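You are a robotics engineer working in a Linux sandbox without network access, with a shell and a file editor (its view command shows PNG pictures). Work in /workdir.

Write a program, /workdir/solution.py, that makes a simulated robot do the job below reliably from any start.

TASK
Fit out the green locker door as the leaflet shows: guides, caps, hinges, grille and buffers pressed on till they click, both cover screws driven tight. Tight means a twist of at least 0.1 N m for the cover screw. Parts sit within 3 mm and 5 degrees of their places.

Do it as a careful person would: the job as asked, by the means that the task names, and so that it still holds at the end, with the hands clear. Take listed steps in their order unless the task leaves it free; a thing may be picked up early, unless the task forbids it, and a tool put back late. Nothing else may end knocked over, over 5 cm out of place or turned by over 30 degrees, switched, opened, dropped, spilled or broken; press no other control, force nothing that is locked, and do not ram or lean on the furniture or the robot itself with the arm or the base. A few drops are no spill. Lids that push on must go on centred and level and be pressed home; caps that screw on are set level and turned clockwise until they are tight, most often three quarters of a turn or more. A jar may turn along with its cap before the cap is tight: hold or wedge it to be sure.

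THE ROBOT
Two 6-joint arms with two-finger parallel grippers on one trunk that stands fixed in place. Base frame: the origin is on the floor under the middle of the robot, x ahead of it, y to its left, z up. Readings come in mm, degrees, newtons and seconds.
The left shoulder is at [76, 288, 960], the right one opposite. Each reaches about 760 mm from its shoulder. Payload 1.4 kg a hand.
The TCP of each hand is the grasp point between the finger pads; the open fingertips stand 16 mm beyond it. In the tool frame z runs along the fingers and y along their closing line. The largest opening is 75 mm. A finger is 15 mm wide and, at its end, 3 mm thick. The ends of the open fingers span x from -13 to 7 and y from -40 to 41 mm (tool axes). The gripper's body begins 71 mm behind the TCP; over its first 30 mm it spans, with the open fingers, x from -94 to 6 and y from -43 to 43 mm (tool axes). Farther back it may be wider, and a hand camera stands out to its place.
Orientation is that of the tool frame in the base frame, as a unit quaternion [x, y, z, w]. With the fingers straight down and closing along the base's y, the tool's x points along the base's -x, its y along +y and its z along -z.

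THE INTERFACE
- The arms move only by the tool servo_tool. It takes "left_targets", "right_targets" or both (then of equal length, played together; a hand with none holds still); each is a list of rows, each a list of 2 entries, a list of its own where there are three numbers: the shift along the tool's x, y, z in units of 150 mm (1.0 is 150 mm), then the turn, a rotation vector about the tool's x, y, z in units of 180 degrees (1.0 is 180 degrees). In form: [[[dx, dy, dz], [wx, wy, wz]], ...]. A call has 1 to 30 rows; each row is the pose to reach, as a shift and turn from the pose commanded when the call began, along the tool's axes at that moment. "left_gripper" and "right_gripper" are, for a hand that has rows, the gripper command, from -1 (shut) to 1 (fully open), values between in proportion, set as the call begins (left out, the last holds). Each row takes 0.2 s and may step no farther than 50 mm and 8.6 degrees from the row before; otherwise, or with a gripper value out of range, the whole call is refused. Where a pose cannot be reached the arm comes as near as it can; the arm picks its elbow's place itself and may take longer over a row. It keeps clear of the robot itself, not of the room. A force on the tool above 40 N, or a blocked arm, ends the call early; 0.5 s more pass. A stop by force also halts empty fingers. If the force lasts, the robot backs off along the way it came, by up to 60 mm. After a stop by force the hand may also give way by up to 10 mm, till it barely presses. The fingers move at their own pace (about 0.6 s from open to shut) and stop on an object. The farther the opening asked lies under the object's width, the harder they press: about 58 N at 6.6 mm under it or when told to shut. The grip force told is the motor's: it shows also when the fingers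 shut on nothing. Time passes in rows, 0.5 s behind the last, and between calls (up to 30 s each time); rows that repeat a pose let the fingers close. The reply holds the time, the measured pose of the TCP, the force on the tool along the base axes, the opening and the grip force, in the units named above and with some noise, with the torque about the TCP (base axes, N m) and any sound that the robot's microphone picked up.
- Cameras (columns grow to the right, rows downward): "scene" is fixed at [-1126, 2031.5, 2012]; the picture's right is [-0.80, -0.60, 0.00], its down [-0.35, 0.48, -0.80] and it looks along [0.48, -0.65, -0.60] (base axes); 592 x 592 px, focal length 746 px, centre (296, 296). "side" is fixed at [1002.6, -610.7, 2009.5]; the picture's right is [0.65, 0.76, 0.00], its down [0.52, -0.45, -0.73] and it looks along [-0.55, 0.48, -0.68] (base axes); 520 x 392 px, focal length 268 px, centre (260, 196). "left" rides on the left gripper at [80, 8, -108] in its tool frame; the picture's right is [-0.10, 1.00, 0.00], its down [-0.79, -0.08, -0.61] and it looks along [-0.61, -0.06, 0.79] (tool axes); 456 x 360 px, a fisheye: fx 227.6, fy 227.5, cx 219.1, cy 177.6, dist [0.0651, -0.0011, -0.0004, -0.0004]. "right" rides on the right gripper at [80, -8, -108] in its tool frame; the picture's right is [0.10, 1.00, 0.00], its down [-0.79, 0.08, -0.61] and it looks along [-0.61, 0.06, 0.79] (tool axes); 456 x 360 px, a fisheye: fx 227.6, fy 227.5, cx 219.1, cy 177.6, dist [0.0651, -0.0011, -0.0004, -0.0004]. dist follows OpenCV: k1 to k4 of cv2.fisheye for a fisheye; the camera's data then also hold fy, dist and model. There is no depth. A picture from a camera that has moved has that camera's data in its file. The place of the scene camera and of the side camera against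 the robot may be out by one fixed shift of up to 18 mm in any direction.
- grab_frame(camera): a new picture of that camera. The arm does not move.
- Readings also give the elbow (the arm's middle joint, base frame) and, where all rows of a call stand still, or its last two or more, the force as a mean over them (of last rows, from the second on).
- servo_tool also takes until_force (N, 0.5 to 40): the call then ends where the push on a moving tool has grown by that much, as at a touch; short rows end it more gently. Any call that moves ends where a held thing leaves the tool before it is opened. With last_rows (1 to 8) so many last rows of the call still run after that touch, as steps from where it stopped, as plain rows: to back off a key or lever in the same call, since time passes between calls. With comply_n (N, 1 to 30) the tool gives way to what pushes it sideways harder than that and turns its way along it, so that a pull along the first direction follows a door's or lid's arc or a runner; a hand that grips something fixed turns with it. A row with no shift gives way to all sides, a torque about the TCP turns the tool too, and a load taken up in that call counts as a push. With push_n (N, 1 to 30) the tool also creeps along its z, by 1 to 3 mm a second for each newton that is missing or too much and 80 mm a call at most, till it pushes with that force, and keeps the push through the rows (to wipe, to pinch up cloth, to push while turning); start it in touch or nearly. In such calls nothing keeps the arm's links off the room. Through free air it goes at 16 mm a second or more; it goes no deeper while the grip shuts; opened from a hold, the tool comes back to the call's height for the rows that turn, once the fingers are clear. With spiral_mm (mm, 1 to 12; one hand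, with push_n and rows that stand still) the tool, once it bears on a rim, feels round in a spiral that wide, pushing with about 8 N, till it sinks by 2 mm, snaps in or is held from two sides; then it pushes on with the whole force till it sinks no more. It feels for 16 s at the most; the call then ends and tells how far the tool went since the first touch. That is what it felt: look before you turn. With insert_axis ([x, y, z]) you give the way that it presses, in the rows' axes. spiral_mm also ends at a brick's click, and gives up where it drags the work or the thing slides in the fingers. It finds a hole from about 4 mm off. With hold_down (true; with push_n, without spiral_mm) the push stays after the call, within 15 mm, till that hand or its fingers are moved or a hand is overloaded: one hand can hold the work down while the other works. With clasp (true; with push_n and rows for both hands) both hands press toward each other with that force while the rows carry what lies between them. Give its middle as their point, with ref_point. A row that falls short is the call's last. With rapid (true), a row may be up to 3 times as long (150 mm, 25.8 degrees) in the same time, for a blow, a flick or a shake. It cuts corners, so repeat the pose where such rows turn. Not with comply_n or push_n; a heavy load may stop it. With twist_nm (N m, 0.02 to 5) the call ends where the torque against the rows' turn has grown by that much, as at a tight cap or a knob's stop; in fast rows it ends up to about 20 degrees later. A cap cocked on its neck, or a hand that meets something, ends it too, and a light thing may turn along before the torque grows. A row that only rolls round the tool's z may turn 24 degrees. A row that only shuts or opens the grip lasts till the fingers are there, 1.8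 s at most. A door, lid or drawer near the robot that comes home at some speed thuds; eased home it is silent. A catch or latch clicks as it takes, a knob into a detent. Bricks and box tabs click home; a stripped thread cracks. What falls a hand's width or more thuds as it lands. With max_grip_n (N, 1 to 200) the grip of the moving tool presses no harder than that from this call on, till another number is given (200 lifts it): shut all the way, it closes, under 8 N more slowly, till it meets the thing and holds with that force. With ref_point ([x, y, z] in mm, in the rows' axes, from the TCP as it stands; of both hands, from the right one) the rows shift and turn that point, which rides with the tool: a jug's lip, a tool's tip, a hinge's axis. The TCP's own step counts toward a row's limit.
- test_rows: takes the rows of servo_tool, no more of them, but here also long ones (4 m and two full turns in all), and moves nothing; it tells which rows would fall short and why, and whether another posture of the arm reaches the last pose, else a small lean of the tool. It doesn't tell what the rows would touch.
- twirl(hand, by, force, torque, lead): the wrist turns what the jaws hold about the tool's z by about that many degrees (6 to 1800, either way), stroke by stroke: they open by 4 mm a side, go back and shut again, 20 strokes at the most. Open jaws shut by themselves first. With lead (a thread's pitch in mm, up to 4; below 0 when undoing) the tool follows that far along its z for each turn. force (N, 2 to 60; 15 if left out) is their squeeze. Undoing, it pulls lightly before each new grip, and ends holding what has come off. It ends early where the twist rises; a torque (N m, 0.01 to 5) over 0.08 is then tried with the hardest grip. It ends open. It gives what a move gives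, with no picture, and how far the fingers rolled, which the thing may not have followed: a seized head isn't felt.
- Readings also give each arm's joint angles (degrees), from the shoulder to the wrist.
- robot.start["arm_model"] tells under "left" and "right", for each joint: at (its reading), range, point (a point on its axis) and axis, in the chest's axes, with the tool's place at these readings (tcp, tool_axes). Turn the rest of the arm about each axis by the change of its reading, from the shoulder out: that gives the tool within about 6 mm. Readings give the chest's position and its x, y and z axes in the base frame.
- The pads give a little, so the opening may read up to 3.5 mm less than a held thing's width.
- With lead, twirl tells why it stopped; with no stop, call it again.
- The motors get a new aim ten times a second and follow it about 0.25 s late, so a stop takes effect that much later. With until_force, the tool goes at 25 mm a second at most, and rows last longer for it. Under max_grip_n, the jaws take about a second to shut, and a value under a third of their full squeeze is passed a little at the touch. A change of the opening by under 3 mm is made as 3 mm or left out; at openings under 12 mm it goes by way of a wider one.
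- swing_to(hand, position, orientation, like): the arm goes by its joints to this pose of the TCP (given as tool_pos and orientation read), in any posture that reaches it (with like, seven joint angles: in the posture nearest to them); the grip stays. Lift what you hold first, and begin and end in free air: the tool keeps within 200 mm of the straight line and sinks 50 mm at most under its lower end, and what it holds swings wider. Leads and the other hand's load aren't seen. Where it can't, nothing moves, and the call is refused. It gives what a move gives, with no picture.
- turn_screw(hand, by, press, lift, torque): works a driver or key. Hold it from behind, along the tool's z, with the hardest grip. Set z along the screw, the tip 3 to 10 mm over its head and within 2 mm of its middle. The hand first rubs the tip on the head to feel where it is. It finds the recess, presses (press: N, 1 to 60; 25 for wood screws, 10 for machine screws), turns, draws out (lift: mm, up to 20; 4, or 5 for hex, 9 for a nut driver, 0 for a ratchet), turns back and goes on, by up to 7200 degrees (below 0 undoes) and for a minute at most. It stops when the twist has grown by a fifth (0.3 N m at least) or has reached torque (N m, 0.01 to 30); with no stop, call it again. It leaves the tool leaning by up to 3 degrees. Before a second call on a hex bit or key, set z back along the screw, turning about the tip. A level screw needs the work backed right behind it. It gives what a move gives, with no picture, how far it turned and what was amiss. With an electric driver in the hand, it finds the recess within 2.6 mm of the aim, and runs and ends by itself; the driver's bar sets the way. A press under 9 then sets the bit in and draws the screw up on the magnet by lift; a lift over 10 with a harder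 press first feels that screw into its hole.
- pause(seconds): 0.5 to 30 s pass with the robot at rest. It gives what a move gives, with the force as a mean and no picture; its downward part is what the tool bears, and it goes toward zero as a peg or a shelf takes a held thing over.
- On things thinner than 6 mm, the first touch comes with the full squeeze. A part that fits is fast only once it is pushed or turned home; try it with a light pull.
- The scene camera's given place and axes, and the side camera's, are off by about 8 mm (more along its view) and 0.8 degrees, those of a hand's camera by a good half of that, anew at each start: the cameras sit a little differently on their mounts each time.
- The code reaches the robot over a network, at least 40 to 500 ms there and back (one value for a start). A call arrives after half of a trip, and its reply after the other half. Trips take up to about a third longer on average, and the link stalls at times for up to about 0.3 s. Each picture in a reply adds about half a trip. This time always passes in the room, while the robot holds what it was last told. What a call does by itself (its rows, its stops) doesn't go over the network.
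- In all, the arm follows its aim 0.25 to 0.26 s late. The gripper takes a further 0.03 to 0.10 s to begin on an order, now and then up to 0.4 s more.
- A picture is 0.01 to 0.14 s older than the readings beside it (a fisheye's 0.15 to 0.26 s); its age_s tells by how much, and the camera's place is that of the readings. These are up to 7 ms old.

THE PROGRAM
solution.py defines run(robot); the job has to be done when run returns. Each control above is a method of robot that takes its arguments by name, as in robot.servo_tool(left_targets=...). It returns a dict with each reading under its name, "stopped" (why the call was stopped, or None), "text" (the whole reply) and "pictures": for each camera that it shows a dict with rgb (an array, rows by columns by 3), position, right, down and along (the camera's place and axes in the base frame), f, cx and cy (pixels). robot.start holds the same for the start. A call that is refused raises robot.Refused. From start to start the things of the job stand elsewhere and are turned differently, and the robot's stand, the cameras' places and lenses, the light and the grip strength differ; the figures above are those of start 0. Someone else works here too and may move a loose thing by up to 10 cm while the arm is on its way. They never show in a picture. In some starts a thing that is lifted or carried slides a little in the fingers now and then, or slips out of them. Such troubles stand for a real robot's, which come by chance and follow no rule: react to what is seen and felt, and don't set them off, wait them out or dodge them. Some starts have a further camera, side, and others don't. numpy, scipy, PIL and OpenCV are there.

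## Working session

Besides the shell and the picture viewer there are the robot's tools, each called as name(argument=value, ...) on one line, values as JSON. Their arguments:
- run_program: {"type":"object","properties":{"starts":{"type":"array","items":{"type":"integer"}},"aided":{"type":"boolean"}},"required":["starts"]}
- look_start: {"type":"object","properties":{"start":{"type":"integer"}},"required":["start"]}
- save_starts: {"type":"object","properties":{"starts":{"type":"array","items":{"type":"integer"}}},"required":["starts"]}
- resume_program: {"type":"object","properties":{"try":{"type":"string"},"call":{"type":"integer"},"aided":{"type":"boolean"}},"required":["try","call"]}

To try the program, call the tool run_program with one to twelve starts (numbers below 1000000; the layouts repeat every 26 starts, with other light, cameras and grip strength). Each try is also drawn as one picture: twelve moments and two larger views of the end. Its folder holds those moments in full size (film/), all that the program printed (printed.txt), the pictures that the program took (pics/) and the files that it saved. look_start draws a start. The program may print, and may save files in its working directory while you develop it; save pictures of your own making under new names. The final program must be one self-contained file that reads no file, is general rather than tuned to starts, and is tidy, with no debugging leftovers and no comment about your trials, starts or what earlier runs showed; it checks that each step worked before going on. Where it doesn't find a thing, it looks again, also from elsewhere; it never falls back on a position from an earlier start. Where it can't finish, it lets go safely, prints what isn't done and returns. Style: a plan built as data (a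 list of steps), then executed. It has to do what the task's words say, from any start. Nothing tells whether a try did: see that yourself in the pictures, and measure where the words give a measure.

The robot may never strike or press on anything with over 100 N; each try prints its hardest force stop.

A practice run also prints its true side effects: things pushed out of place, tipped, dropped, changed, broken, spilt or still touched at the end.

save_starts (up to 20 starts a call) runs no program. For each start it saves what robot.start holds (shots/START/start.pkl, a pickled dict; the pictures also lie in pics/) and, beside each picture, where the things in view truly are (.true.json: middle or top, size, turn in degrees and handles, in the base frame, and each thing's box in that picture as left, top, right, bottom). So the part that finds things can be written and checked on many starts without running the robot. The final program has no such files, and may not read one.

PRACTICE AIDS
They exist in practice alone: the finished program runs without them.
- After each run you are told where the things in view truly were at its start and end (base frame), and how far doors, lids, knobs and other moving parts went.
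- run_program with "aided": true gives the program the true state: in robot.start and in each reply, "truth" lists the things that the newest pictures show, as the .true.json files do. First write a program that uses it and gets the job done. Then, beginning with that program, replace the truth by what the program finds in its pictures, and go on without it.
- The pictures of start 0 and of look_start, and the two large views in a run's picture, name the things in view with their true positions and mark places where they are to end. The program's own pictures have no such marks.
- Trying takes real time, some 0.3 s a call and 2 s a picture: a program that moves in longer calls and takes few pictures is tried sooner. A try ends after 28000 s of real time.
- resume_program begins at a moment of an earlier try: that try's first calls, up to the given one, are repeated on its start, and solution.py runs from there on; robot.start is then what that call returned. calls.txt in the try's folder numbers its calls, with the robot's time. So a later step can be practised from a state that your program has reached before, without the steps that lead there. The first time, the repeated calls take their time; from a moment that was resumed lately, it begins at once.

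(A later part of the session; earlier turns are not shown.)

```bash
cd /workdir; cat src/50_arm.py src/60_bench.py
```

```text
# ---------------------------------------------------------------- the arms

FRICTION = np.array([0.04, 0.25, 0.08, 0.45, 0.38, 0.5])
BACKLASH = np.array([0.16, 0.05, 0.03, 0.04, 0.08, 0.08])
STICKINESS = np.array([0.3, 0.6, 0.3, 2.5, 2.5, 0.8])
JOINT_SCATTER = np.array([0.1, 0.05, 0.05, 0.08, 0.12, 0.12])
POSE_SCATTER = np.diag([0.4, 0.4, 0.4, 0.1, 0.1, 0.1]) ** 2
ERROR_SPREADS = np.r_[1, 1.5, 1.5, 3, 2, 2.5, 2, 2, 3, 0.5, 0.7, 0.4, 15, 15, 15, 0.6, 1, 2, 0.04, 0.1, 0.3, 1, [0.4] * 6]
WIDEST = 75.0
TOUCH = 13.0


class Trouble(Exception):
    """The job cannot go on."""


class Mishap(Trouble):
    """A move did not go as it should, and may be tried again."""


class Arm:
    """An arm with its hand. It learns from the hand's pictures where it truly stands in the kit's frame."""

    def __init__(self, robot, hand):
        self.robot, self.hand = robot, hand
        self.base = np.eye(4)
        self.errors, self.doubt = np.zeros(len(ERROR_SPREADS)), np.diag(ERROR_SPREADS ** 2)
        self.sightings = []
        self.drag, self.slack, self.residue = np.zeros(6), np.zeros(6), np.zeros(6)
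        self.joints = joint_angles(hand, robot.start)
        self.read(robot.start)
        picture = robot.start["pictures"][hand]
        self.lens = Lens(picture)
        self.mount = inverse(self.read_pose) @ camera_pose(picture)
        self.cast = np.array([0, -0.06, 4.8], np.float32)
        self.load, self.parked, self.clicked = None, False, False

    def read(self, reply):
        self.reply = reply
        self.gap = reply[f"{self.hand}_finger_gap"]
        self.force = np.array(reply[f"{self.hand}_contact_force"])
        self.read_pose = frame(reply[f"{self.hand}_tool_pos"],
                               Rotation.from_quat(reply[f"{self.hand}_orientation"]).as_matrix())
        joints = joint_angles(self.hand, reply)
        tool, points, axes = forward(self.hand, joints)
        slopes = jacobian(tool, points, axes)[:3]
        joints += slopes.T @ np.linalg.solve(slopes @ slopes.T + 0.5 * np.eye(3), self.read_pose[:3, 3] - tool[:3, 3])
        self.slack = np.clip(self.slack - (joints - self.joints), -BACKLASH, BACKLASH)
        self.residue = self.residue * np.exp(-np.abs(joints - self.joints).max() / 60)
        self.joints = joints

    def predict(self, joints, slack):
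        """The true pose of the hand at these joint readings, and its slopes by the errors of the arm."""
        zero, mount, base, sag, play = np.split(self.errors, (6, 12, 18, 22))
        torques = gravity_torques(*forward(self.hand, joints))
        tool, points, axes = forward(self.hand, joints + zero + np.r_[0, sag, 0] * torques + (1 + play) * slack)
        stand = nudged(self.base, base, carry(self.base, shoulder(self.hand)))
        pose = stand @ tool @ frame(mount[:3], mount[3:])
        slopes = jacobian(pose, carry(stand, points), axes @ stand[:3, :3].T)
        return pose, np.c_[slopes, lever(np.zeros(3), pose[:3, :3]), lever(pose[:3, 3] - carry(stand, shoulder(self.hand))),
                           (slopes * torques)[:, 1:5], slopes * slack]

    @property
    def pose(self):
        return nudged(self.predict(self.joints, self.slack)[0], self.residue)

    def uncertainty(self):
        slopes = self.predict(self.joints, self.slack)[1]
        return slopes @ self.doubt @ slopes.T + scatter(slopes)

    def learn(self, pose, information):
        """Take in a pose of the hand that a picture gave, with what the picture alone says about it."""
        slopes = self.predict(self.joints, self.slack)[1]
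        weight = np.linalg.inv(np.eye(6) + information @ scatter(slopes)) @ information
        pull = np.linalg.solve(self.uncertainty(), offset(pose, self.pose))
        measured = nudged(pose, np.linalg.solve(information + 1e-2 * np.eye(6), pull))
        self.sightings = self.sightings[:16] + self.sightings[16:][-30:] + [(self.joints, self.slack, measured, weight)]
        for _ in range(3 if len(self.sightings) < 4 else 1):
            total, push = np.diag(ERROR_SPREADS ** -2.0), -self.errors / ERROR_SPREADS ** 2
            for joints, slack, seen, trust in self.sightings:
                expected, slopes = self.predict(joints, slack)
                miss = offset(seen, expected)
                trust = trust / (1 + miss @ trust @ miss / 40 * (len(self.sightings) >= 4))
                total, push = total + slopes.T @ trust @ slopes, push + slopes.T @ trust @ miss
            self.doubt = np.linalg.inv(total)
            self.errors = self.errors + self.doubt @ push
        expected, slopes = self.predict(self.joints, self.slack)
        loose = JOINT_SCATTER ** 2 * (slopes[:, :6].T @ np.linalg.solve(scatter(slopes), offset(pose, expected)))
        self.slack = np.clip(self.slack + loose, -BACKLASH, BACKLASH)
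        self.residue = offset(pose, self.predict(self.joints, self.slack)[0])

    def forget(self, joints):
        self.sightings = [sighting for sighting in self.sightings if sighting[0] is not joints]

    def outward(self, spot):
        """The level way from the arm's upright axis to a spot."""
        return (spot - carry(self.base, shoulder(self.hand) + 60 * X) - self.errors[12:15]) * (1, 1, 0)

    def reach(self, poses):
        """Joint readings for these true poses, roughly, and how far inside the arm's range they lie."""
        zero, mount, base, sag, _ = np.split(self.errors, (6, 12, 18, 22))
        stand = nudged(self.base, base, carry(self.base, shoulder(self.hand)))
        return solve(self.hand, inverse(stand) @ poses @ inverse(frame(mount[:3], mount[3:])),
                     zero + np.r_[0, sag, 0] * [0, 13, 6.5, 0.5, 0, 0])

    def joints_for(self, pose):
        """The joint readings that bring the hand from where it is to this true pose."""
        aim = pose
        for _ in range(2):
            joints = self.reach(aim)[0]
            aim = nudged(aim, offset(pose, nudged(self.predict(joints, self.slack)[0], self.residue)))
        joints = self.reach(aim)[0]
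        slack = np.clip(self.slack - (joints - self.joints) * 2, -BACKLASH, BACKLASH)
        return joints - (slack - self.slack) * (1 + self.errors[22:])

    def call(self, rows, opening=None, **options):
        """Move through these poses, given from the present one. False if it ended at a stop that was asked for."""
        if opening is not None:
            options[f"{self.hand}_gripper"] = float(np.clip(2 * opening / WIDEST - 1, -1, 1))
        rows = [[(row[:3, 3] / 150).tolist(), (rotvec(row) / 180).tolist()] for row in rows]
        try:
            self.read(self.robot.servo_tool(**{f"{self.hand}_targets": rows}, **options))
        except self.robot.Refused as refusal:
            raise Mishap(str(refusal)) from refusal
        trace(self, rows, options)  #DBG
        self.parked, self.clicked = False, self.clicked or "snap" in self.reply["text"].partition("heard:")[2]
        if self.reply["stopped"] and not options.keys() & {"twist_nm", "spiral_mm", "until_force"}:
            raise Mishap(self.reply["stopped"])
        return not self.reply["stopped"]

    def follow(self, path, still=1, **options):
        """Go through these joint readings, one to a row, leading each joint by its friction."""
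        for first in range(0, len(path), 24):
            aim, last, rows = forward(self.hand, self.joints + FRICTION * self.drag)[0], self.joints, [np.eye(4)]
            for joints in path[first:first + 24]:
                self.drag, last = np.clip(self.drag + (joints - last) / 0.08, -1, 1), joints
                rows.append(inverse(aim) @ forward(self.hand, joints + FRICTION * self.drag)[0])
            steps = [blend(a, b, k / n) for a, b in itertools.pairwise(rows)
                     for n in [rows_between(a, b, 49, 8.4)] for k in range(1, n + 1)]
            steps += steps[-1:] * still * (first + 24 >= len(path))
            if not self.call(steps[:30], **options):
                return False
        return True

    def glide(self, pose, speed=60, **options):
        """Go along a straight line to a true pose, at about this many mm a second."""
        start = self.pose
        shares = eased(rows_between(start, pose, speed / 5, min(5, speed / 15)))
        return self.follow([self.joints_for(blend(start, pose, share)) for share in shares], **options)

    def swing(self, *stops, **options):
        """Go by the joints through these readings."""
        path = []
        for start, end in itertools.pairwise((self.joints, *stops)):
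            poses = [forward(self.hand, joints)[0] for joints in np.linspace(start, end, 9)]
            rows = max(rows_between(a, b, 38 / 8, 6.5 / 8) for a, b in itertools.pairwise(poses))
            path += [start + (end - start) * share for share in eased(rows)]
        return self.follow(path, **options)

    def creep(self, aim, shift=(0, 0, 0), span=40):
        """Take one small step: on by this shift, and part of the way to the aim that the last step missed.

        The sticky wrist joints are spared, unless a miss in heading matters for a load of this span."""
        weights = np.r_[1, 1, 1, 0.7, 0.7, np.radians(span)]
        slopes = self.predict(self.joints, self.slack)[1][:, :6] * weights[:, None]
        step = 0.7 * np.linalg.solve(slopes.T @ slopes + np.diag(STICKINESS ** 2), slopes.T @ (weights * offset(aim, self.pose)))
        step += self.reach(shifted(aim, shift))[0] - self.reach(aim)[0]
        step -= (np.clip(self.slack - 2 * step, -BACKLASH, BACKLASH) - self.slack) * (1 + self.errors[22:])
        self.drag = np.clip(self.drag + step / FRICTION, -1, 1)
        row = inverse(forward(self.hand, self.joints)[0]) @ forward(self.hand, self.joints + step)[0]
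        count = rows_between(np.eye(4), row, 6, 3)
        self.call([blend(np.eye(4), row, (k + 1) / count) for k in range(count)])

    def ease_to(self, aim, span=40, up=Z):
        """Come down on a pose in small steps, each of which corrects the last. Gives the height at which it ends."""
        height = offset(self.pose, aim)[:3] @ up
        for above, below in itertools.pairwise(np.linspace(height, 0, int(abs(height) / 1.6) + 2)):
            if self.force[2] < TOUCH:
                self.creep(shifted(aim, above * up), (below - above) * up, span)
        for _ in range(3):
            if self.force[2] < TOUCH and np.linalg.norm(offset(self.pose, aim)[:3] * (1, 1, 0.6)) > 0.9:
                self.creep(aim, span=span)
        log("   eased", offset(self.pose, aim), "TOUCH" * int(self.force[2] >= TOUCH))  #DBG
        return offset(self.pose, aim)[2]

    def wait(self, rows=1, **options):
        return self.call([np.eye(4)] * rows, **options)

    def downward(self, force):
        """The options that make a move press straight down with this force."""
        return {"push_n": float(force), "insert_axis": (-self.pose[2, :3]).tolist()}

    def push(self, force, rows=8, **options):
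        return self.wait(rows, **self.downward(force), **options)


def scatter(slopes):
    return POSE_SCATTER + slopes[:, :6] * JOINT_SCATTER ** 2 @ slopes[:, :6].T


def rows_between(a, b, shift, turn):
    step = offset(b, a)
    return max(1, int(np.ceil(max(np.linalg.norm(step[:3]) / shift, np.linalg.norm(step[3:]) / turn))))


def eased(rows):
    """Shares of a way, row by row, with no step longer than one of so many even ones; it starts and ends softly."""
    steps = np.r_[[0.5] * (rows > 2), np.ones(rows - (rows > 1)), [0.5, 0.15] if rows > 1 else []]
    return np.cumsum(steps) / steps.sum()


def camera_pose(picture):
    return squared(frame(picture["position"], np.array([picture["right"], picture["down"], picture["along"]]).T))


# ---------------------------------------------------------------- what the cameras see

CLEAR_OF_HAND = ((0, 0), (456, 280))


@dataclass(eq=False)
class Part:
    kind: Kind
    pose: np.ndarray
    score: float = 0.0
    merit: float = 0.0
    sharpness: float = 0.0
    level: bool = False
    sure: bool = True
    seen_close: bool = False
    fitted: bool = False
    seat: np.ndarray | None = None
    host: "Part | None" = None

    @property
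    def body(self):
        return self.kind.model, self.pose

    @property
    def centre(self):
        return carry(self.pose, self.kind.centre)


class View:
    """A picture from a hand, with the pose and the opening of that hand."""

    def __init__(self, arm, picture):
        self.arm, self.lens, self.pose, self.gap = arm, arm.lens, arm.pose, arm.gap
        self.joints, self.slack = arm.joints, arm.slack
        self.images = {1: picture["rgb"].astype(np.float32)}

    def image(self, scale):
        if scale not in self.images:
            self.images[scale] = cv2.resize(self.images[1], None, fx=1 / scale, fy=1 / scale, interpolation=cv2.INTER_AREA)
        return self.images[scale]

    @property
    def camera(self):
        return self.pose @ self.arm.mount

    def blind(self):
        """Where the hand, or the edge of the lens, hides the room."""
        hidden = self.draw([], None, 1, 1).label[RIM:-RIM, RIM:-RIM] > 0
        hidden[CLEAR_OF_HAND[1][1] - 20:] = True
        hidden |= self.lens.table(1, 1)[2, RIM:-RIM, RIM:-RIM] < np.cos(np.radians(60))
        return cv2.dilate(hidden.astype(np.uint8), np.ones((7, 7))) > 0

    def sees(self, points):
        u, v = np.clip(self.project(points), 0, self.lens.size - 1).astype(int).T
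        return ~self.blind[v, u] & (np.minimum(np.minimum(u, v), self.lens.size[0] - 1 - u) > 0)

    def project(self, points):
        return self.lens.project(carry(inverse(self.camera), points))

    def plan(self, values, grid):
        """Values of the pixels, summed into the cells of a grid in the room."""
        pixels = self.project(grid).astype(np.float32)
        (a, b), (c, d) = np.moveaxis(np.gradient(pixels, axis=(0, 1)), -1, 1)
        return (cv2.remap(values, pixels, None, cv2.INTER_LINEAR).T * np.abs(a * d - b * c).T).T

    def draw(self, bodies, window, scale=1, fine=2):
        """A drawing of these bodies, and after them the hand."""
        eye = inverse(self.camera)
        bodies = bodies + gripper_bodies(self.arm.hand, self.pose, self.gap)
        return Drawing(self.lens, [(model, eye @ pose) for model, pose in bodies], window, scale, fine)

    def window(self, model, pose, margin=8):
        pixels = self.project(carry(pose, model.outline))
        return pixels.min(0) - margin, pixels.max(0) + margin


def fit_mount(arm, views):
    """Find how the camera sits on its hand, from the fingers in its pictures."""
    given, step = nudged(arm.mount, np.array([0, 0, 0, 0, 0.5, 0])), np.zeros(6)
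    for scale in (8, 4, 4, 2, 2, 1, 1):
        arm.mount = nudged(given, step)
        found = [(view.draw([], CLEAR_OF_HAND, scale).marks(view.image(scale), [1, 2]), frame((0, view.gap / 2, 0)))
                 for view in views]
        step, _ = least_squares(lambda x: np.concatenate(
            [marks.errors(arm.lens, inverse(nudged(given, x)) @ pose) for marks, pose in found]) / (1 + len(views)),
            [5, 4, 5, 0.3, 0.3, 0.3], step)
    arm.mount = nudged(given, step)


def fit_view(view, landmarks, others, prior, scales):
    """Move the view's pose till the landmarks lie where the picture shows them. Gives the information and the share that agree."""
    guess, step = view.pose, np.zeros(6)
    for scale in scales:
        marks = view.draw(landmarks + others, CLEAR_OF_HAND, scale).marks(view.image(scale), range(len(landmarks)))

        def errors(x):
            return marks.errors(view.lens, inverse(nudged(guess, x) @ view.arm.mount) @ landmarks[0][1]) / 3

        step, information = least_squares(errors, prior, step, knee=0.8)
        view.pose = nudged(guess, step)
    return information, np.sum(np.abs(errors(step)) < 0.6) / (len(marks.spreads) + 10)


def fit_body(model, guess, views, others, prior, scales):
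    """The pose near the guess at which the views show a body; others(view) lists what else is there.

    The body's size is left a little free, so that it does not decide how far away the body is."""
    middle, step = carry(guess, model.middle), np.zeros(7)
    prior = block_diag(prior if np.ndim(prior) == 2 else np.diag(np.square(prior)), 1.5 ** 2)
    for scale in scales:
        pose, found = nudged(guess, step[:6], middle), []
        for view in views:
            drawing = view.draw([(model, pose)] + others(view), view.window(model, pose, 4 + 2 * scale), scale)
            found.append((view.lens, inverse(view.camera), drawing.marks(view.image(scale), [0])))

        def errors(x):
            moved = nudged(guess, x[:6], middle) @ frame(-model.middle * x[6] / 100, np.eye(3) * (1 + x[6] / 100))
            return np.concatenate([marks.errors(lens, eye @ moved) / 2 for lens, eye, marks in found])

        step, _ = least_squares(errors, prior, step, knee=1.2, rounds=3)
    log("      size %.1f" % step[6]) if len(views) == 1 and 0 else 0  #DBG
    return nudged(guess, step[:6], middle)


def level_grid(low, high, cell, height):
    grid = np.moveaxis(np.mgrid[low[0]:high[0]:cell, low[1]:high[1]:cell], 0, -1)
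    return np.dstack([grid, np.broadcast_to(height, grid.shape[:2])])


def best_rectangle(plan, grid, low, high, headings):
    """The most that a rectangle can cover of a plan, and its pose there."""
    cell, best = grid[1, 0, 0] - grid[0, 0, 0], []
    around = np.moveaxis(np.mgrid[-40:41, -40:41], 0, -1) * cell
    for heading in headings:
        spots = around @ rot(heading * Z)[:2, :2]
        inside = ((spots > low) & (spots < high)).all(-1).astype(np.float32)
        scores = cv2.filter2D(plan, -1, inside, borderType=cv2.BORDER_CONSTANT)
        best.append((scores.max(), frame(grid[np.unravel_index(scores.argmax(), scores.shape)], heading * Z)))
    return max(best, key=first)


def find_kit(views):
    """The pose of the kit, in the frame of the views, at which the door best covers the green in their pictures."""
    masks, found = [], []
    for view in views:
        red, green, blue = np.moveaxis(cv2.blur(view.image(1) + 8, (3, 3)), -1, 0)
        masks.append(np.clip((green / np.maximum(red, blue) - 1.06) * 20, -1, 1) * ~view.blind)
    for height in range(670, 870, 10):
        grid = level_grid((150, -600), (950, 600), 6, height)
        plan = sum(view.plan(mask, grid) for view, mask in zip(views, masks))
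        found.append(best_rectangle(plan, grid, DOOR.low[:2], DOOR.high[:2], range(-32, 33, 4)))
    score, pose = max(found, key=first)
    return shifted(pose, -DOOR.middle) if score > 8000 else None
```

```bash
cd /workdir; cat src/64_finding.py
```

```text
# ---------------------------------------------------------------- finding parts

LANDMARKS = [(DOOR, np.eye(4)), (BOARD, np.eye(4))]
FURNITURE = LANDMARKS + [(TABLE_TOP, np.eye(4))]
WORKTOP = (-330, -640), (330, 640)
GROUND = Relief(FURNITURE, *WORKTOP, TABLE - 1)
# A tone is the log of red over green, of blue over green and of brightness.
# Each paint has a mean tone, a spread, and a rate at which it gets warmer in the shade.
PAINTS = {name: np.array(numbers, np.float32) for name, numbers in {
    "wood": (0.15, -0.19, -0.08, 0.03, 0.04, 0.25, 0.05), "brown": (0.19, -0.19, -0.4, 0.055, 0.06, 0.45, 0.05),
    "green": (-0.23, -0.145, -0.05, 0.04, 0.04, 0.4, 0.08), "table": (0.0, 0.0, 0.0, 0.022, 0.028, 0.27, 0.02),
    "pin": (-0.21, -0.11, -0.1, 0.08, 0.06, 0.35, 0.05), "paper": (0.03, -0.05, 0.3, 0.035, 0.045, 0.4, 0.05),
    "steel": (-0.005, 0.025, 0.28, 0.025, 0.035, 0.38, 0.06), "white": (0.025, -0.015, 0.35, 0.02, 0.03, 0.4, 0.12),
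    "brass": (0.1, -0.52, -0.1, 0.09, 0.1, 0.42, 0.36), "cream": (0.055, -0.16, 0.22, 0.025, 0.04, 0.42, 0.2),
    "slate": (0.025, 0.02, -0.75, 0.055, 0.07, 0.36, 0.1), "rubber": (0.05, -0.02, -1.2, 0.065, 0.085, 0.38, 0.1),
    "red": (0.98, -0.1, -0.75, 0.12, 0.07, 0.42, 0.1), "amber": (0.5, -0.72, -0.55, 0.09, 0.2, 0.25, 0.3),
    "black": (0.07, -0.12, -0.7, 0.08, 0.14, 0.5, 0.05), "shade": (0.06, -0.08, -0.55, 0.08, 0.1, 0.55, 0.05),
    "print": (-0.02, -0.05, 0.0, 0.09, 0.07, 0.45, 0.0), "hand": (0.03, -0.04, -1.0, 0.06, 0.07, 0.35, 0.0),
    "void": (0.0, 0.0, 0.0, 0.1, 0.1, 0.6, 0.0)}.items()}
SURE, ANYTHING, SLACK, ROUGH = 2.0, 1.5, 0.9, 0.05


def likelihood(tones, paint):
    """The log of how likely these tones are for a paint."""
    red, blue, light = np.moveaxis(tones - paint[..., :3], -1, 0)
    red_spread, blue_spread, light_spread, warming = np.moveaxis(paint[..., 3:], -1, 0)
    grain = np.clip(1 - 0.9 * light, 0.85, 2.2)
    hue = ((red + 0.4 * warming * light) / red_spread) ** 2 + ((blue - warming * light) / blue_spread) ** 2
    return (-3.5 * np.log1p((hue / grain ** 2 + (light / light_spread) ** 2) / 4)
            - np.log(red_spread * blue_spread * light_spread * grain))


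def widened(mask, size):
    return cv2.dilate(mask.astype(np.uint8), np.ones((size, size))) > 0


class Evidence:
    """What a view says about things that lie there besides the known bodies."""

    def __init__(self, view, bodies):
        self.view, self.bodies = view, list(bodies)
        self.logs = np.log(view.image(1) + 12)
        self.tones = np.dstack([self.logs[..., 0] - self.logs[..., 1], self.logs[..., 2] - self.logs[..., 1], self.logs.mean(-1)])
        self.known, self.heights, self.trust = np.zeros((3, *view.blind.shape), np.float32)
        drawing = view.draw(self.bodies, None, 1, 1)
        paints = np.array(drawing.paints)
        tops = [drawing.inner((paints == name)[drawing.label]) & ~view.blind for name in ("wood", "green", "table")]
        tinted = np.concatenate([self.tones[top] - PAINTS[name][:3] for top, name in zip(tops, ("wood", "green"))])
        if len(tinted) > 2000:
            view.arm.cast = np.median(tinted, 0)
        self.tones -= view.arm.cast
        self.expect(drawing, np.ones(view.blind.shape, bool))
        for top, name, level, tight in zip(tops, ("wood", "green", "table"), (0, FLOOR, TABLE),
                                           ((0.03, 0.035, 0.08), (0.03, 0.03, 0.08), (0.02, 0.025, 0.045))):
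            flat = top & (np.abs(self.heights - level) < 0.1) & (self.trust == 1)
            bare = self.open_ground(flat) if name == "table" else flat
            lighter = (self.tones - self.smooth(bare, PAINTS[name][:3], PAINTS[name][3:6]))[flat]
            shaded = np.maximum(self.known[flat] - np.where(lighter[:, 2] > 0, 2.5, 1), ANYTHING)
            self.known[flat] = np.maximum(likelihood(lighter, np.r_[0, 0, 0, tight, 0]), shaded)

    def expect(self, drawing, mask):
        """Take what a drawing shows at these pixels as known."""
        area, label = drawing.area, drawing.inner(drawing.label)
        names, paint = np.unique(drawing.paints, return_inverse=True)
        known, square = np.full(label.shape, ANYTHING, np.float32), np.ones((3, 3))
        for index in np.unique(paint[label]):
            mine = widened(paint[label] == index, 3)
            known[mine] = np.maximum(known[mine], likelihood(self.tones[area][mine], PAINTS[names[index]]))
        edges = cv2.morphologyEx(drawing.group[label].astype(np.float32), cv2.MORPH_GRADIENT, square) > 0
        trust = np.where(edges, 0.5, 1) * ~self.view.blind[area] * (label > 0)
        heights = self.view.camera[2, 3] + drawing.inner(np.tensordot(self.view.camera[2, :3], drawing.rays, 1) / drawing.nearness)
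        for old, new in ((self.known, known), (self.trust, trust), (self.heights, heights)):
            old[area][mask] = new[mask]

    def add(self, body):
        drawing = self.view.draw([body] + self.bodies, self.view.window(*body, 3), 1, 1)
        mine = widened(drawing.inner(drawing.owner[drawing.label] == 0), 3)
        self.expect(drawing, mine)
        self.trust[drawing.area][mine] *= 0.3
        self.bodies.append(body)

    def open_ground(self, flat):
        """The wide stretches of a flat top that no sharp edge fences off."""
        slope = np.hypot(*np.gradient(cv2.GaussianBlur(self.tones[..., 2], (0, 0), 1.2)))
        calm = cv2.erode((flat & (slope < 0.02)).astype(np.uint8), np.ones((3, 3)))
        _, patch, sizes, _ = cv2.connectedComponentsWithStats(calm, connectivity=4)
        return (calm > 0) & (sizes[patch, cv2.CC_STAT_AREA] > 0.3 * sizes[1:, cv2.CC_STAT_AREA].max(initial=0))

    def smooth(self, flat, mean, spread):
        """The tone of a flat top around each pixel, with its soft shadows but without what lies on it."""
        tones, flat = self.tones[1::4, 1::4], flat[1::4, 1::4]
        local = np.broadcast_to(mean, tones.shape)
        for width, share in ((10, 1), (5, 0.6), (2.5, 0.4), (1.5, 0.25)):
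            weight = flat * np.exp(-0.5 * (((tones - local) / (spread * (1, 1, share))) ** 2).sum(-1))
            sums = cv2.GaussianBlur(np.dstack([(tones - local) * weight[..., None], weight]).astype(np.float32), (0, 0), width)
            local = local + sums[..., :3] / (sums[..., 3:] + 0.03)
        return cv2.resize(local, self.tones.shape[1::-1])

    def odds(self, paint, top):
        """For each pixel, the odds that this paint shows there on something no higher than the top."""
        odds = np.clip(likelihood(self.tones, PAINTS[paint]) - self.known, -SURE, SURE) * self.trust
        odds[(odds < 0) & (self.heights > top + 8)] *= 0.3
        return odds

    def colours(self, body, paint):
        """How much better the colours are explained with this body, the pixels that it takes, and how dark its holes are."""
        drawing = self.view.draw([body] + self.bodies, self.view.window(*body, 5), 1, 1)
        label = drawing.inner(drawing.label)
        mine = drawing.owner[label] == 0
        tones, trust, known = (values[drawing.area] for values in (self.tones, self.trust, self.known))
        inside = np.tanh((likelihood(tones[mine], np.array([PAINTS[name] for name in drawing.paints])[label[mine]]) - known[mine]) / (2 * SURE))
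        ring = widened(mine, 9) & ~widened(mine, 3)
        around = np.tanh((likelihood(tones[ring], PAINTS[paint]) - known[ring]) / (2 * SURE))
        pits = mine & (np.array(drawing.paints) == "black")[label] & (trust > 0)
        rims = mine & widened(pits, 5) & ~pits
        depth = np.tanh((tones[rims, 2].mean() - tones[pits, 2].mean() - 0.17) / 0.15) if rims.any() else 0
        return inside @ trust[mine] - np.maximum(around - 0.2, 0) @ trust[ring], trust[mine].sum(), depth * min(pits.sum(), 40) ** 0.5

    def edges(self, body):
        """How much better the edges are explained with this body, and the tiles that its edges cross."""
        window = self.view.window(*body, 2)
        drawing, empty = self.view.draw([body] + self.bodies, window), self.view.draw(self.bodies, window)
        crossed = drawing.by_tile(sum(drawing.inner(border) for border in drawing.borders([0])))
        chosen = np.nonzero((crossed > 0) & (drawing.by_tile(self.view.blind[drawing.area]) < 0.5))
        if not len(chosen[0]):
            return 0.0, 0
        image = 60 * self.logs
        return (empty.misfit(image, chosen) - drawing.misfit(image, chosen)).sum(), len(chosen[0])


def paint_plans(evidence, paints, grid):
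    """For each paint, how well the views agree on it just above each cell of the ground."""
    best = -np.inf
    for height in (4, 14):
        level, total = np.dstack([grid[..., :2], np.minimum(GROUND.at(grid), FLOOR) + height]), 0
        for each in evidence:
            total += each.view.plan(np.dstack([~each.view.blind * np.float32(1)] + [each.odds(paint, height) for paint in paints]), level)
        best = np.maximum(best, total[..., 1:] / (total[..., :1] + 4))
    return dict(zip(paints, np.moveaxis(np.maximum(best, -0.2), -1, 0)))


def likely_spots(kind, plan, grid, count):
    """The peaks of a paint's plan, at the size of this kind of part."""
    width, spots = np.median(kind.model.high - kind.model.low), []
    plan = cv2.GaussianBlur(plan, (0, 0), np.clip(width / 4, 2.5, 10) / (grid[1, 0, 0] - grid[0, 0, 0]))
    while len(spots) < count and plan.max() > 0.02:
        spots.append(grid[np.unravel_index(plan.argmax(), plan.shape)])
        plan[np.linalg.norm(grid - spots[-1], axis=-1) < np.clip(kind.model.radius * 0.9, 18, 45)] = 0
    return spots


def best_views(evidence, points, count):
    """The views that show the points largest, from different sides if they can."""
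    middle, chosen = points.mean(0), []
    worth = {each: each.view.sees(points).mean() / np.linalg.norm(each.view.camera[:3, 3] - middle) ** 2 for each in evidence}
    while len(chosen) < count and max(worth.values()) > 0:
        chosen.append(max(worth, key=worth.get))
        for each in worth:
            apart = angle_between(each.view.camera[:3, 3] - middle, chosen[-1].view.camera[:3, 3] - middle)
            worth[each] *= (each is not chosen[-1]) * min(1, 0.4 + apart / 40)
    return chosen


def laid(kind, pose, spot):
    """The pose shifted so that the part lies on the furniture with its centre over the spot."""
    pose = shifted(pose, (spot - carry(pose, kind.centre)) * (1, 1, 0))
    return shifted(pose, -Z * GROUND.clearance(carry(pose, kind.filling)))


def outlines(kind, evidence, poses, spot, reach):
    """For each pose, the shift within reach at which the part's outline best covers its paint, and how well."""
    cell, level = kind.cell, np.clip(GROUND.at(spot), TABLE, FLOOR)
    half, slide = int((kind.model.radius * 1.15 + 25) / cell), int(reach / cell)
    grid = level_grid(spot - (half + slide) * cell, spot + (half + slide + 0.5) * cell, cell, level)
    plans = np.dstack([each.view.plan(each.odds(kind.paint, level), grid) for each in evidence])
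    plans = np.maximum(plans, plans / 2).astype(np.float32)
    worth = np.array([SURE * each.view.plan(each.trust, grid[half:, half:][:2 * slide + 2, :2 * slide + 2]).mean() + 0.1 for each in evidence])
    eyes = np.array([each.view.camera[:3, 3] for each in evidence], np.float32)[:, None]
    found = []
    for pose in poses:
        points = carry(pose, kind.filling).astype(np.float32)
        cast = eyes[..., :2] + (points[:, :2] - eyes[..., :2]) * (eyes[..., 2:] - level) / np.maximum(eyes[..., 2:] - points[:, 2:], 20)
        cells = np.clip((cast - spot[:2]) / cell + half + 0.5, 0, 2 * half).astype(int)
        low, high = cells.min((0, 1)), cells.max((0, 1)) + 1
        outline = np.zeros((*(high - low), len(eyes)), np.float32)
        outline[cells[..., 0] - low[0], cells[..., 1] - low[1], np.arange(len(eyes))[:, None]] = 1
        scores = cv2.matchTemplate(plans[low[0]:high[0] + 2 * slide, low[1]:high[1] + 2 * slide], outline, cv2.TM_CCORR)
        shift = (np.array(np.unravel_index(scores.argmax(), scores.shape)) - slide) * cell
        found.append((scores.max(), shifted(pose, (*shift, 0)), scores.max() / (outline.sum((0, 1)) @ worth)))
    return sorted(found, key=first, reverse=True)


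def rough_poses(kind, evidence, spot, count):
    """The most promising poses of a part near a spot."""
    radius = kind.model.radius
    step, rests = np.degrees(2.6 * kind.cell / radius), kind.rests[:1 if radius > 70 else None]
    poses = [laid(kind, pose, spot) for rest, _ in rests for pose in kind.headings(rest, step * 1.5)]
    found = outlines(kind, evidence, poses, spot, max(14, radius * 0.9))
    log("      rough", kind.name, spot, "%.2f" % found[0][2])  #DBG
    if found[0][2] < ROUGH:
        return []
    spot = carry(found[0][1], kind.centre) * (1, 1, 0)
    poses = [pose for rest, _ in kind.rests for pose in kind.headings(rest, step)]
    if radius > 40:
        axis = np.argmax(kind.model.high - kind.model.low)
        poses = [pose for pose in poses if any(abs(pose[:3, axis] @ other[:3, axis]) > np.cos(np.radians(2 * step)) for _, other, _ in found[:6])]
    around = np.array([X, Y, -X, -Y])
    slope = (GROUND.at(spot + around * radius * 0.8) > TABLE + 1) @ around
    if slope.any() and kind.tumbles:
        leans = (20, 40) if radius < 30 else (np.degrees(6 / radius), np.degrees(13 / radius))
        poses += [frame(turn=np.cross(unit(slope), Z) * lean) @ pose for lean in leans for pose in poses]
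    chosen = []
    for _, pose, _ in outlines(kind, evidence, [laid(kind, pose, spot) for pose in poses], spot, 10):
        if len(chosen) < count and all(np.linalg.norm(kind.apart(pose, other)[3:]) > 35 for other in chosen):
            chosen.append(pose)
    return chosen


def judged(kind, pose, evidence):
    """The part at this pose, with how much of the views it explains and how well."""
    colours, pixels, holes = np.sum([each.colours((kind.model, pose), kind.paint) for each in evidence], 0)
    edges, tiles = np.sum([each.edges((kind.model, pose)) for each in evidence], 0)
    sharpness = edges / (tiles + 2)
    part = Part(kind, pose, colours / 30 + edges + holes, min(2 * colours / (pixels + 20) + SLACK, sharpness), sharpness)
    part.info = "%d/%.2f/%.2f" % (part.score, 2 * colours / (pixels + 20), edges / (tiles + 2))  #DBG
    return part


def refined(kind, pose, evidence, scales, level=False, freedom=1.0):
    """The part near this pose that fits the views; a level one only slides and turns about the upright."""
    turn = min(12, 300 / kind.model.radius)
    prior = np.array([6, 6, 4, turn, turn, turn]) * freedom * ((1, 1, 0.1 / freedom, 0.01, 0.01, 1) if level else 1)
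    others = {each.view: each.bodies for each in evidence}
    part = judged(kind, fit_body(kind.model, pose, list(others), others.get, prior, scales), evidence)
    part.level = level
    return part


def rested(kind, pose):
    """The pose to which a part would sink and tip on the furniture."""
    leans = np.mgrid[-4:5, -4:5, 0:1].reshape(3, -1).T
    centre = carry(pose, kind.centre)
    for step in (4, 0.9, 0.2):
        turns = Rotation.from_rotvec(leans * step, degrees=True).as_matrix()
        sinks = GROUND.clearance((carry(pose, kind.filling) - centre) @ turns.swapaxes(1, 2) + centre)
        pose = nudged(pose, np.r_[0, 0, 0, leans[np.argmax(sinks - 1e-4 * np.abs(leans).sum(1))] * step], centre)
    return laid(kind, pose, centre)


def settled(part, evidence):
    """The part in the nearest pose in which it would lie still on the furniture, if the views allow that."""
    other = part
    for _ in range(2):
        other = refined(part.kind, rested(part.kind, other.pose), evidence, (1,), True)
    return other if other.score > 0.87 * part.score else part


def ranked(parts):
    return sorted(parts, key=lambda part: -part.score)


def find_near(kind, evidence, spot):
    """The best account of a part of this kind near the spot, or None."""
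    radius = kind.model.radius
    around = np.array([X, Y, -X, -Y, 0 * Z]) * min(radius, 80) * 0.6
    evidence = best_views(evidence, spot + around + np.clip(GROUND.at(spot), TABLE, FLOOR) * Z, 4)
    if not evidence:
        return None
    parts = ranked(refined(kind, pose, evidence, (2, 2, 1)) for pose in rough_poses(kind, evidence, spot, 6 if radius < 45 else 3))
    if not parts or parts[0].merit < 0.3:
        return None
    parts = ranked(refined(kind, part.pose, evidence, (2, 1, 1)) for part in parts[:2])
    parts = ranked(parts + [refined(kind, pose, evidence, (2, 1, 1)) for pose in kind.twins(parts[0].pose)])
    parts.insert(0, settled(parts[0], evidence))
    log("   ", kind.name, parts[0].centre.round(), parts[0].level, *["%s t%d" % (p.info, angle_between(p.pose[:3, 2], Z)) for p in parts])  #DBG
    return parts[0]


def overlap(a, b):
    """The share of the smaller of two parts that lies within the other."""
    small, large = sorted((a, b), key=lambda part: part.kind.model.radius)
    return np.mean(large.kind.model.distance(carry(inverse(large.pose) @ small.pose, small.kind.filling[::5])) < 1)


def find_leaflet(evidence):
    """The leaflet: roughly from what hides the table, then from its white margin."""
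    kind, grid = KINDS["leaflet"], level_grid((BOARD.high[0] + 24, -600), (330, 600), 6, TABLE)
    plan = sum(each.view.plan(np.clip(7.5 - each.known, -SURE, SURE) * each.trust, grid) for each in evidence)
    plan /= sum(each.view.plan(each.trust, grid) for each in evidence) + 1
    pose = best_rectangle(plan, grid, (0, -215), (120, 215), range(-20, 21, 2))[1]
    views = [each.view for each in best_views(evidence, carry(pose, kind.filling[::50]), 6)]
    slope = unit((145, 0, 261))
    edge = np.array([4 * Z + y * Y for y in range(-200, 201, 25)] + [4 * Z + up * slope + side * 210 * Y for side in BOTH for up in range(10, 130, 15)])
    inward = np.where(edge[:, 2:] > 4, -np.sign(edge[:, 1:2]) * Y, slope)
    for reach, cell, inset in ((10, 8, 7), (4, 2.5, 4)):
        steps = np.mgrid[-reach:reach + 1, -reach:reach + 1, -5:6].reshape(3, -1).T * (cell, cell, cell / 7)
        poses = np.array([nudged(pose, np.r_[x, y, 0, 0, 0, turn]) for x, y, turn in steps])
        contrast = 0
        for view in views:
            light = np.where(view.blind, np.nan, np.log(view.image(1).sum(-1) + 30))
            inside, outside = (map_coordinates(light, view.project(carry(poses, edge + side * inset * inward)).T[::-1], order=0, cval=np.nan) for side in BOTH)
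            contrast += np.nansum(np.clip(inside - outside, -0.2, 0.2), 0)
        pose = poses[contrast.argmax()]
    return Part(kind, pose)


def find_parts(evidence, names, closer, low=WORKTOP[0], high=WORKTOP[1], plain=0.9):
    """Yields as many of the named parts as the views show, the plainest first. Each one becomes known to the evidence.

    closer(spot) gives more evidence on a doubtful find."""
    found, tried, names, grid = [], [], list(names), level_grid(low, high, 3, 0)
    taken = Relief([body for body in evidence[0].bodies if body[0] not in (DOOR, BOARD, TABLE_TOP)], *WORKTOP, -np.inf, 3)

    def account(kind, spot):
        for other, place, part in tried:
            if other is kind and np.linalg.norm(place - spot) < 8:
                return part
        tried.append([kind, spot, find_near(kind, evidence, spot)])
        return tried[-1][2]

    def believed(part):
        rivals = [account(kind, part.centre * (1, 1, 0)) for kind in map(KINDS.get, sorted(set(names)))
                  if kind.bulk > part.kind.bulk and likelihood(PAINTS[part.kind.paint][:3], PAINTS[kind.paint]) > 3]
        part = ranked([part] + [rival for rival in rivals if rival and rival.merit > 0.9 and overlap(rival, part) > 0.3])[0]
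        if part.merit > 1.25 or not part.kind.tumbles:
            return part
        more = closer(part.centre)
        evidence.extend(more)
        better = find_near(part.kind, evidence, part.centre * (1, 1, 0)) if more else part
        for entry in tried:
            entry[2] = better if entry[2] is part else entry[2]
        return better if better and better.merit > plain else None

    for count, least in ((2, 1.4), (5, 1.25), (6, 0.9), (10, 0.5)):
        plans = paint_plans(evidence, sorted({KINDS[name].paint for name in names}), grid) if names else {}
        for kind in sorted((KINDS[name] for name in names), key=lambda kind: -kind.bulk):
            if kind.name not in names or (count < 6 and kind.model.radius < 13 and len(set(names)) > 1):
                continue
            free = (GROUND.at(grid) >= TABLE) & np.isinf(taken.grown(3).at(grid))
            offers = []
            for spot in likely_spots(kind, plans[kind.paint] * free, grid, count):
                part = account(kind, spot)
                if part and part.merit > least and all(overlap(part, other) < 0.15 for other in found):
                    offers.append(part)
                    if part.merit > 1.4:
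                        break
            part = next(filter(None, map(believed, sorted(offers, key=lambda part: -part.merit)[:3])), None)
            if part:
                found.append(part)
                names.remove(part.kind.name)
                tried = [each for each in tried if np.linalg.norm((each[1] - part.centre)[:2]) > part.kind.model.radius + 20]
                log("found", part.kind.name, part.centre.round(), part.info, part.level)  #DBG
                taken.add(*part.body)
                for each in evidence:
                    each.add(part.body)
                yield part
```

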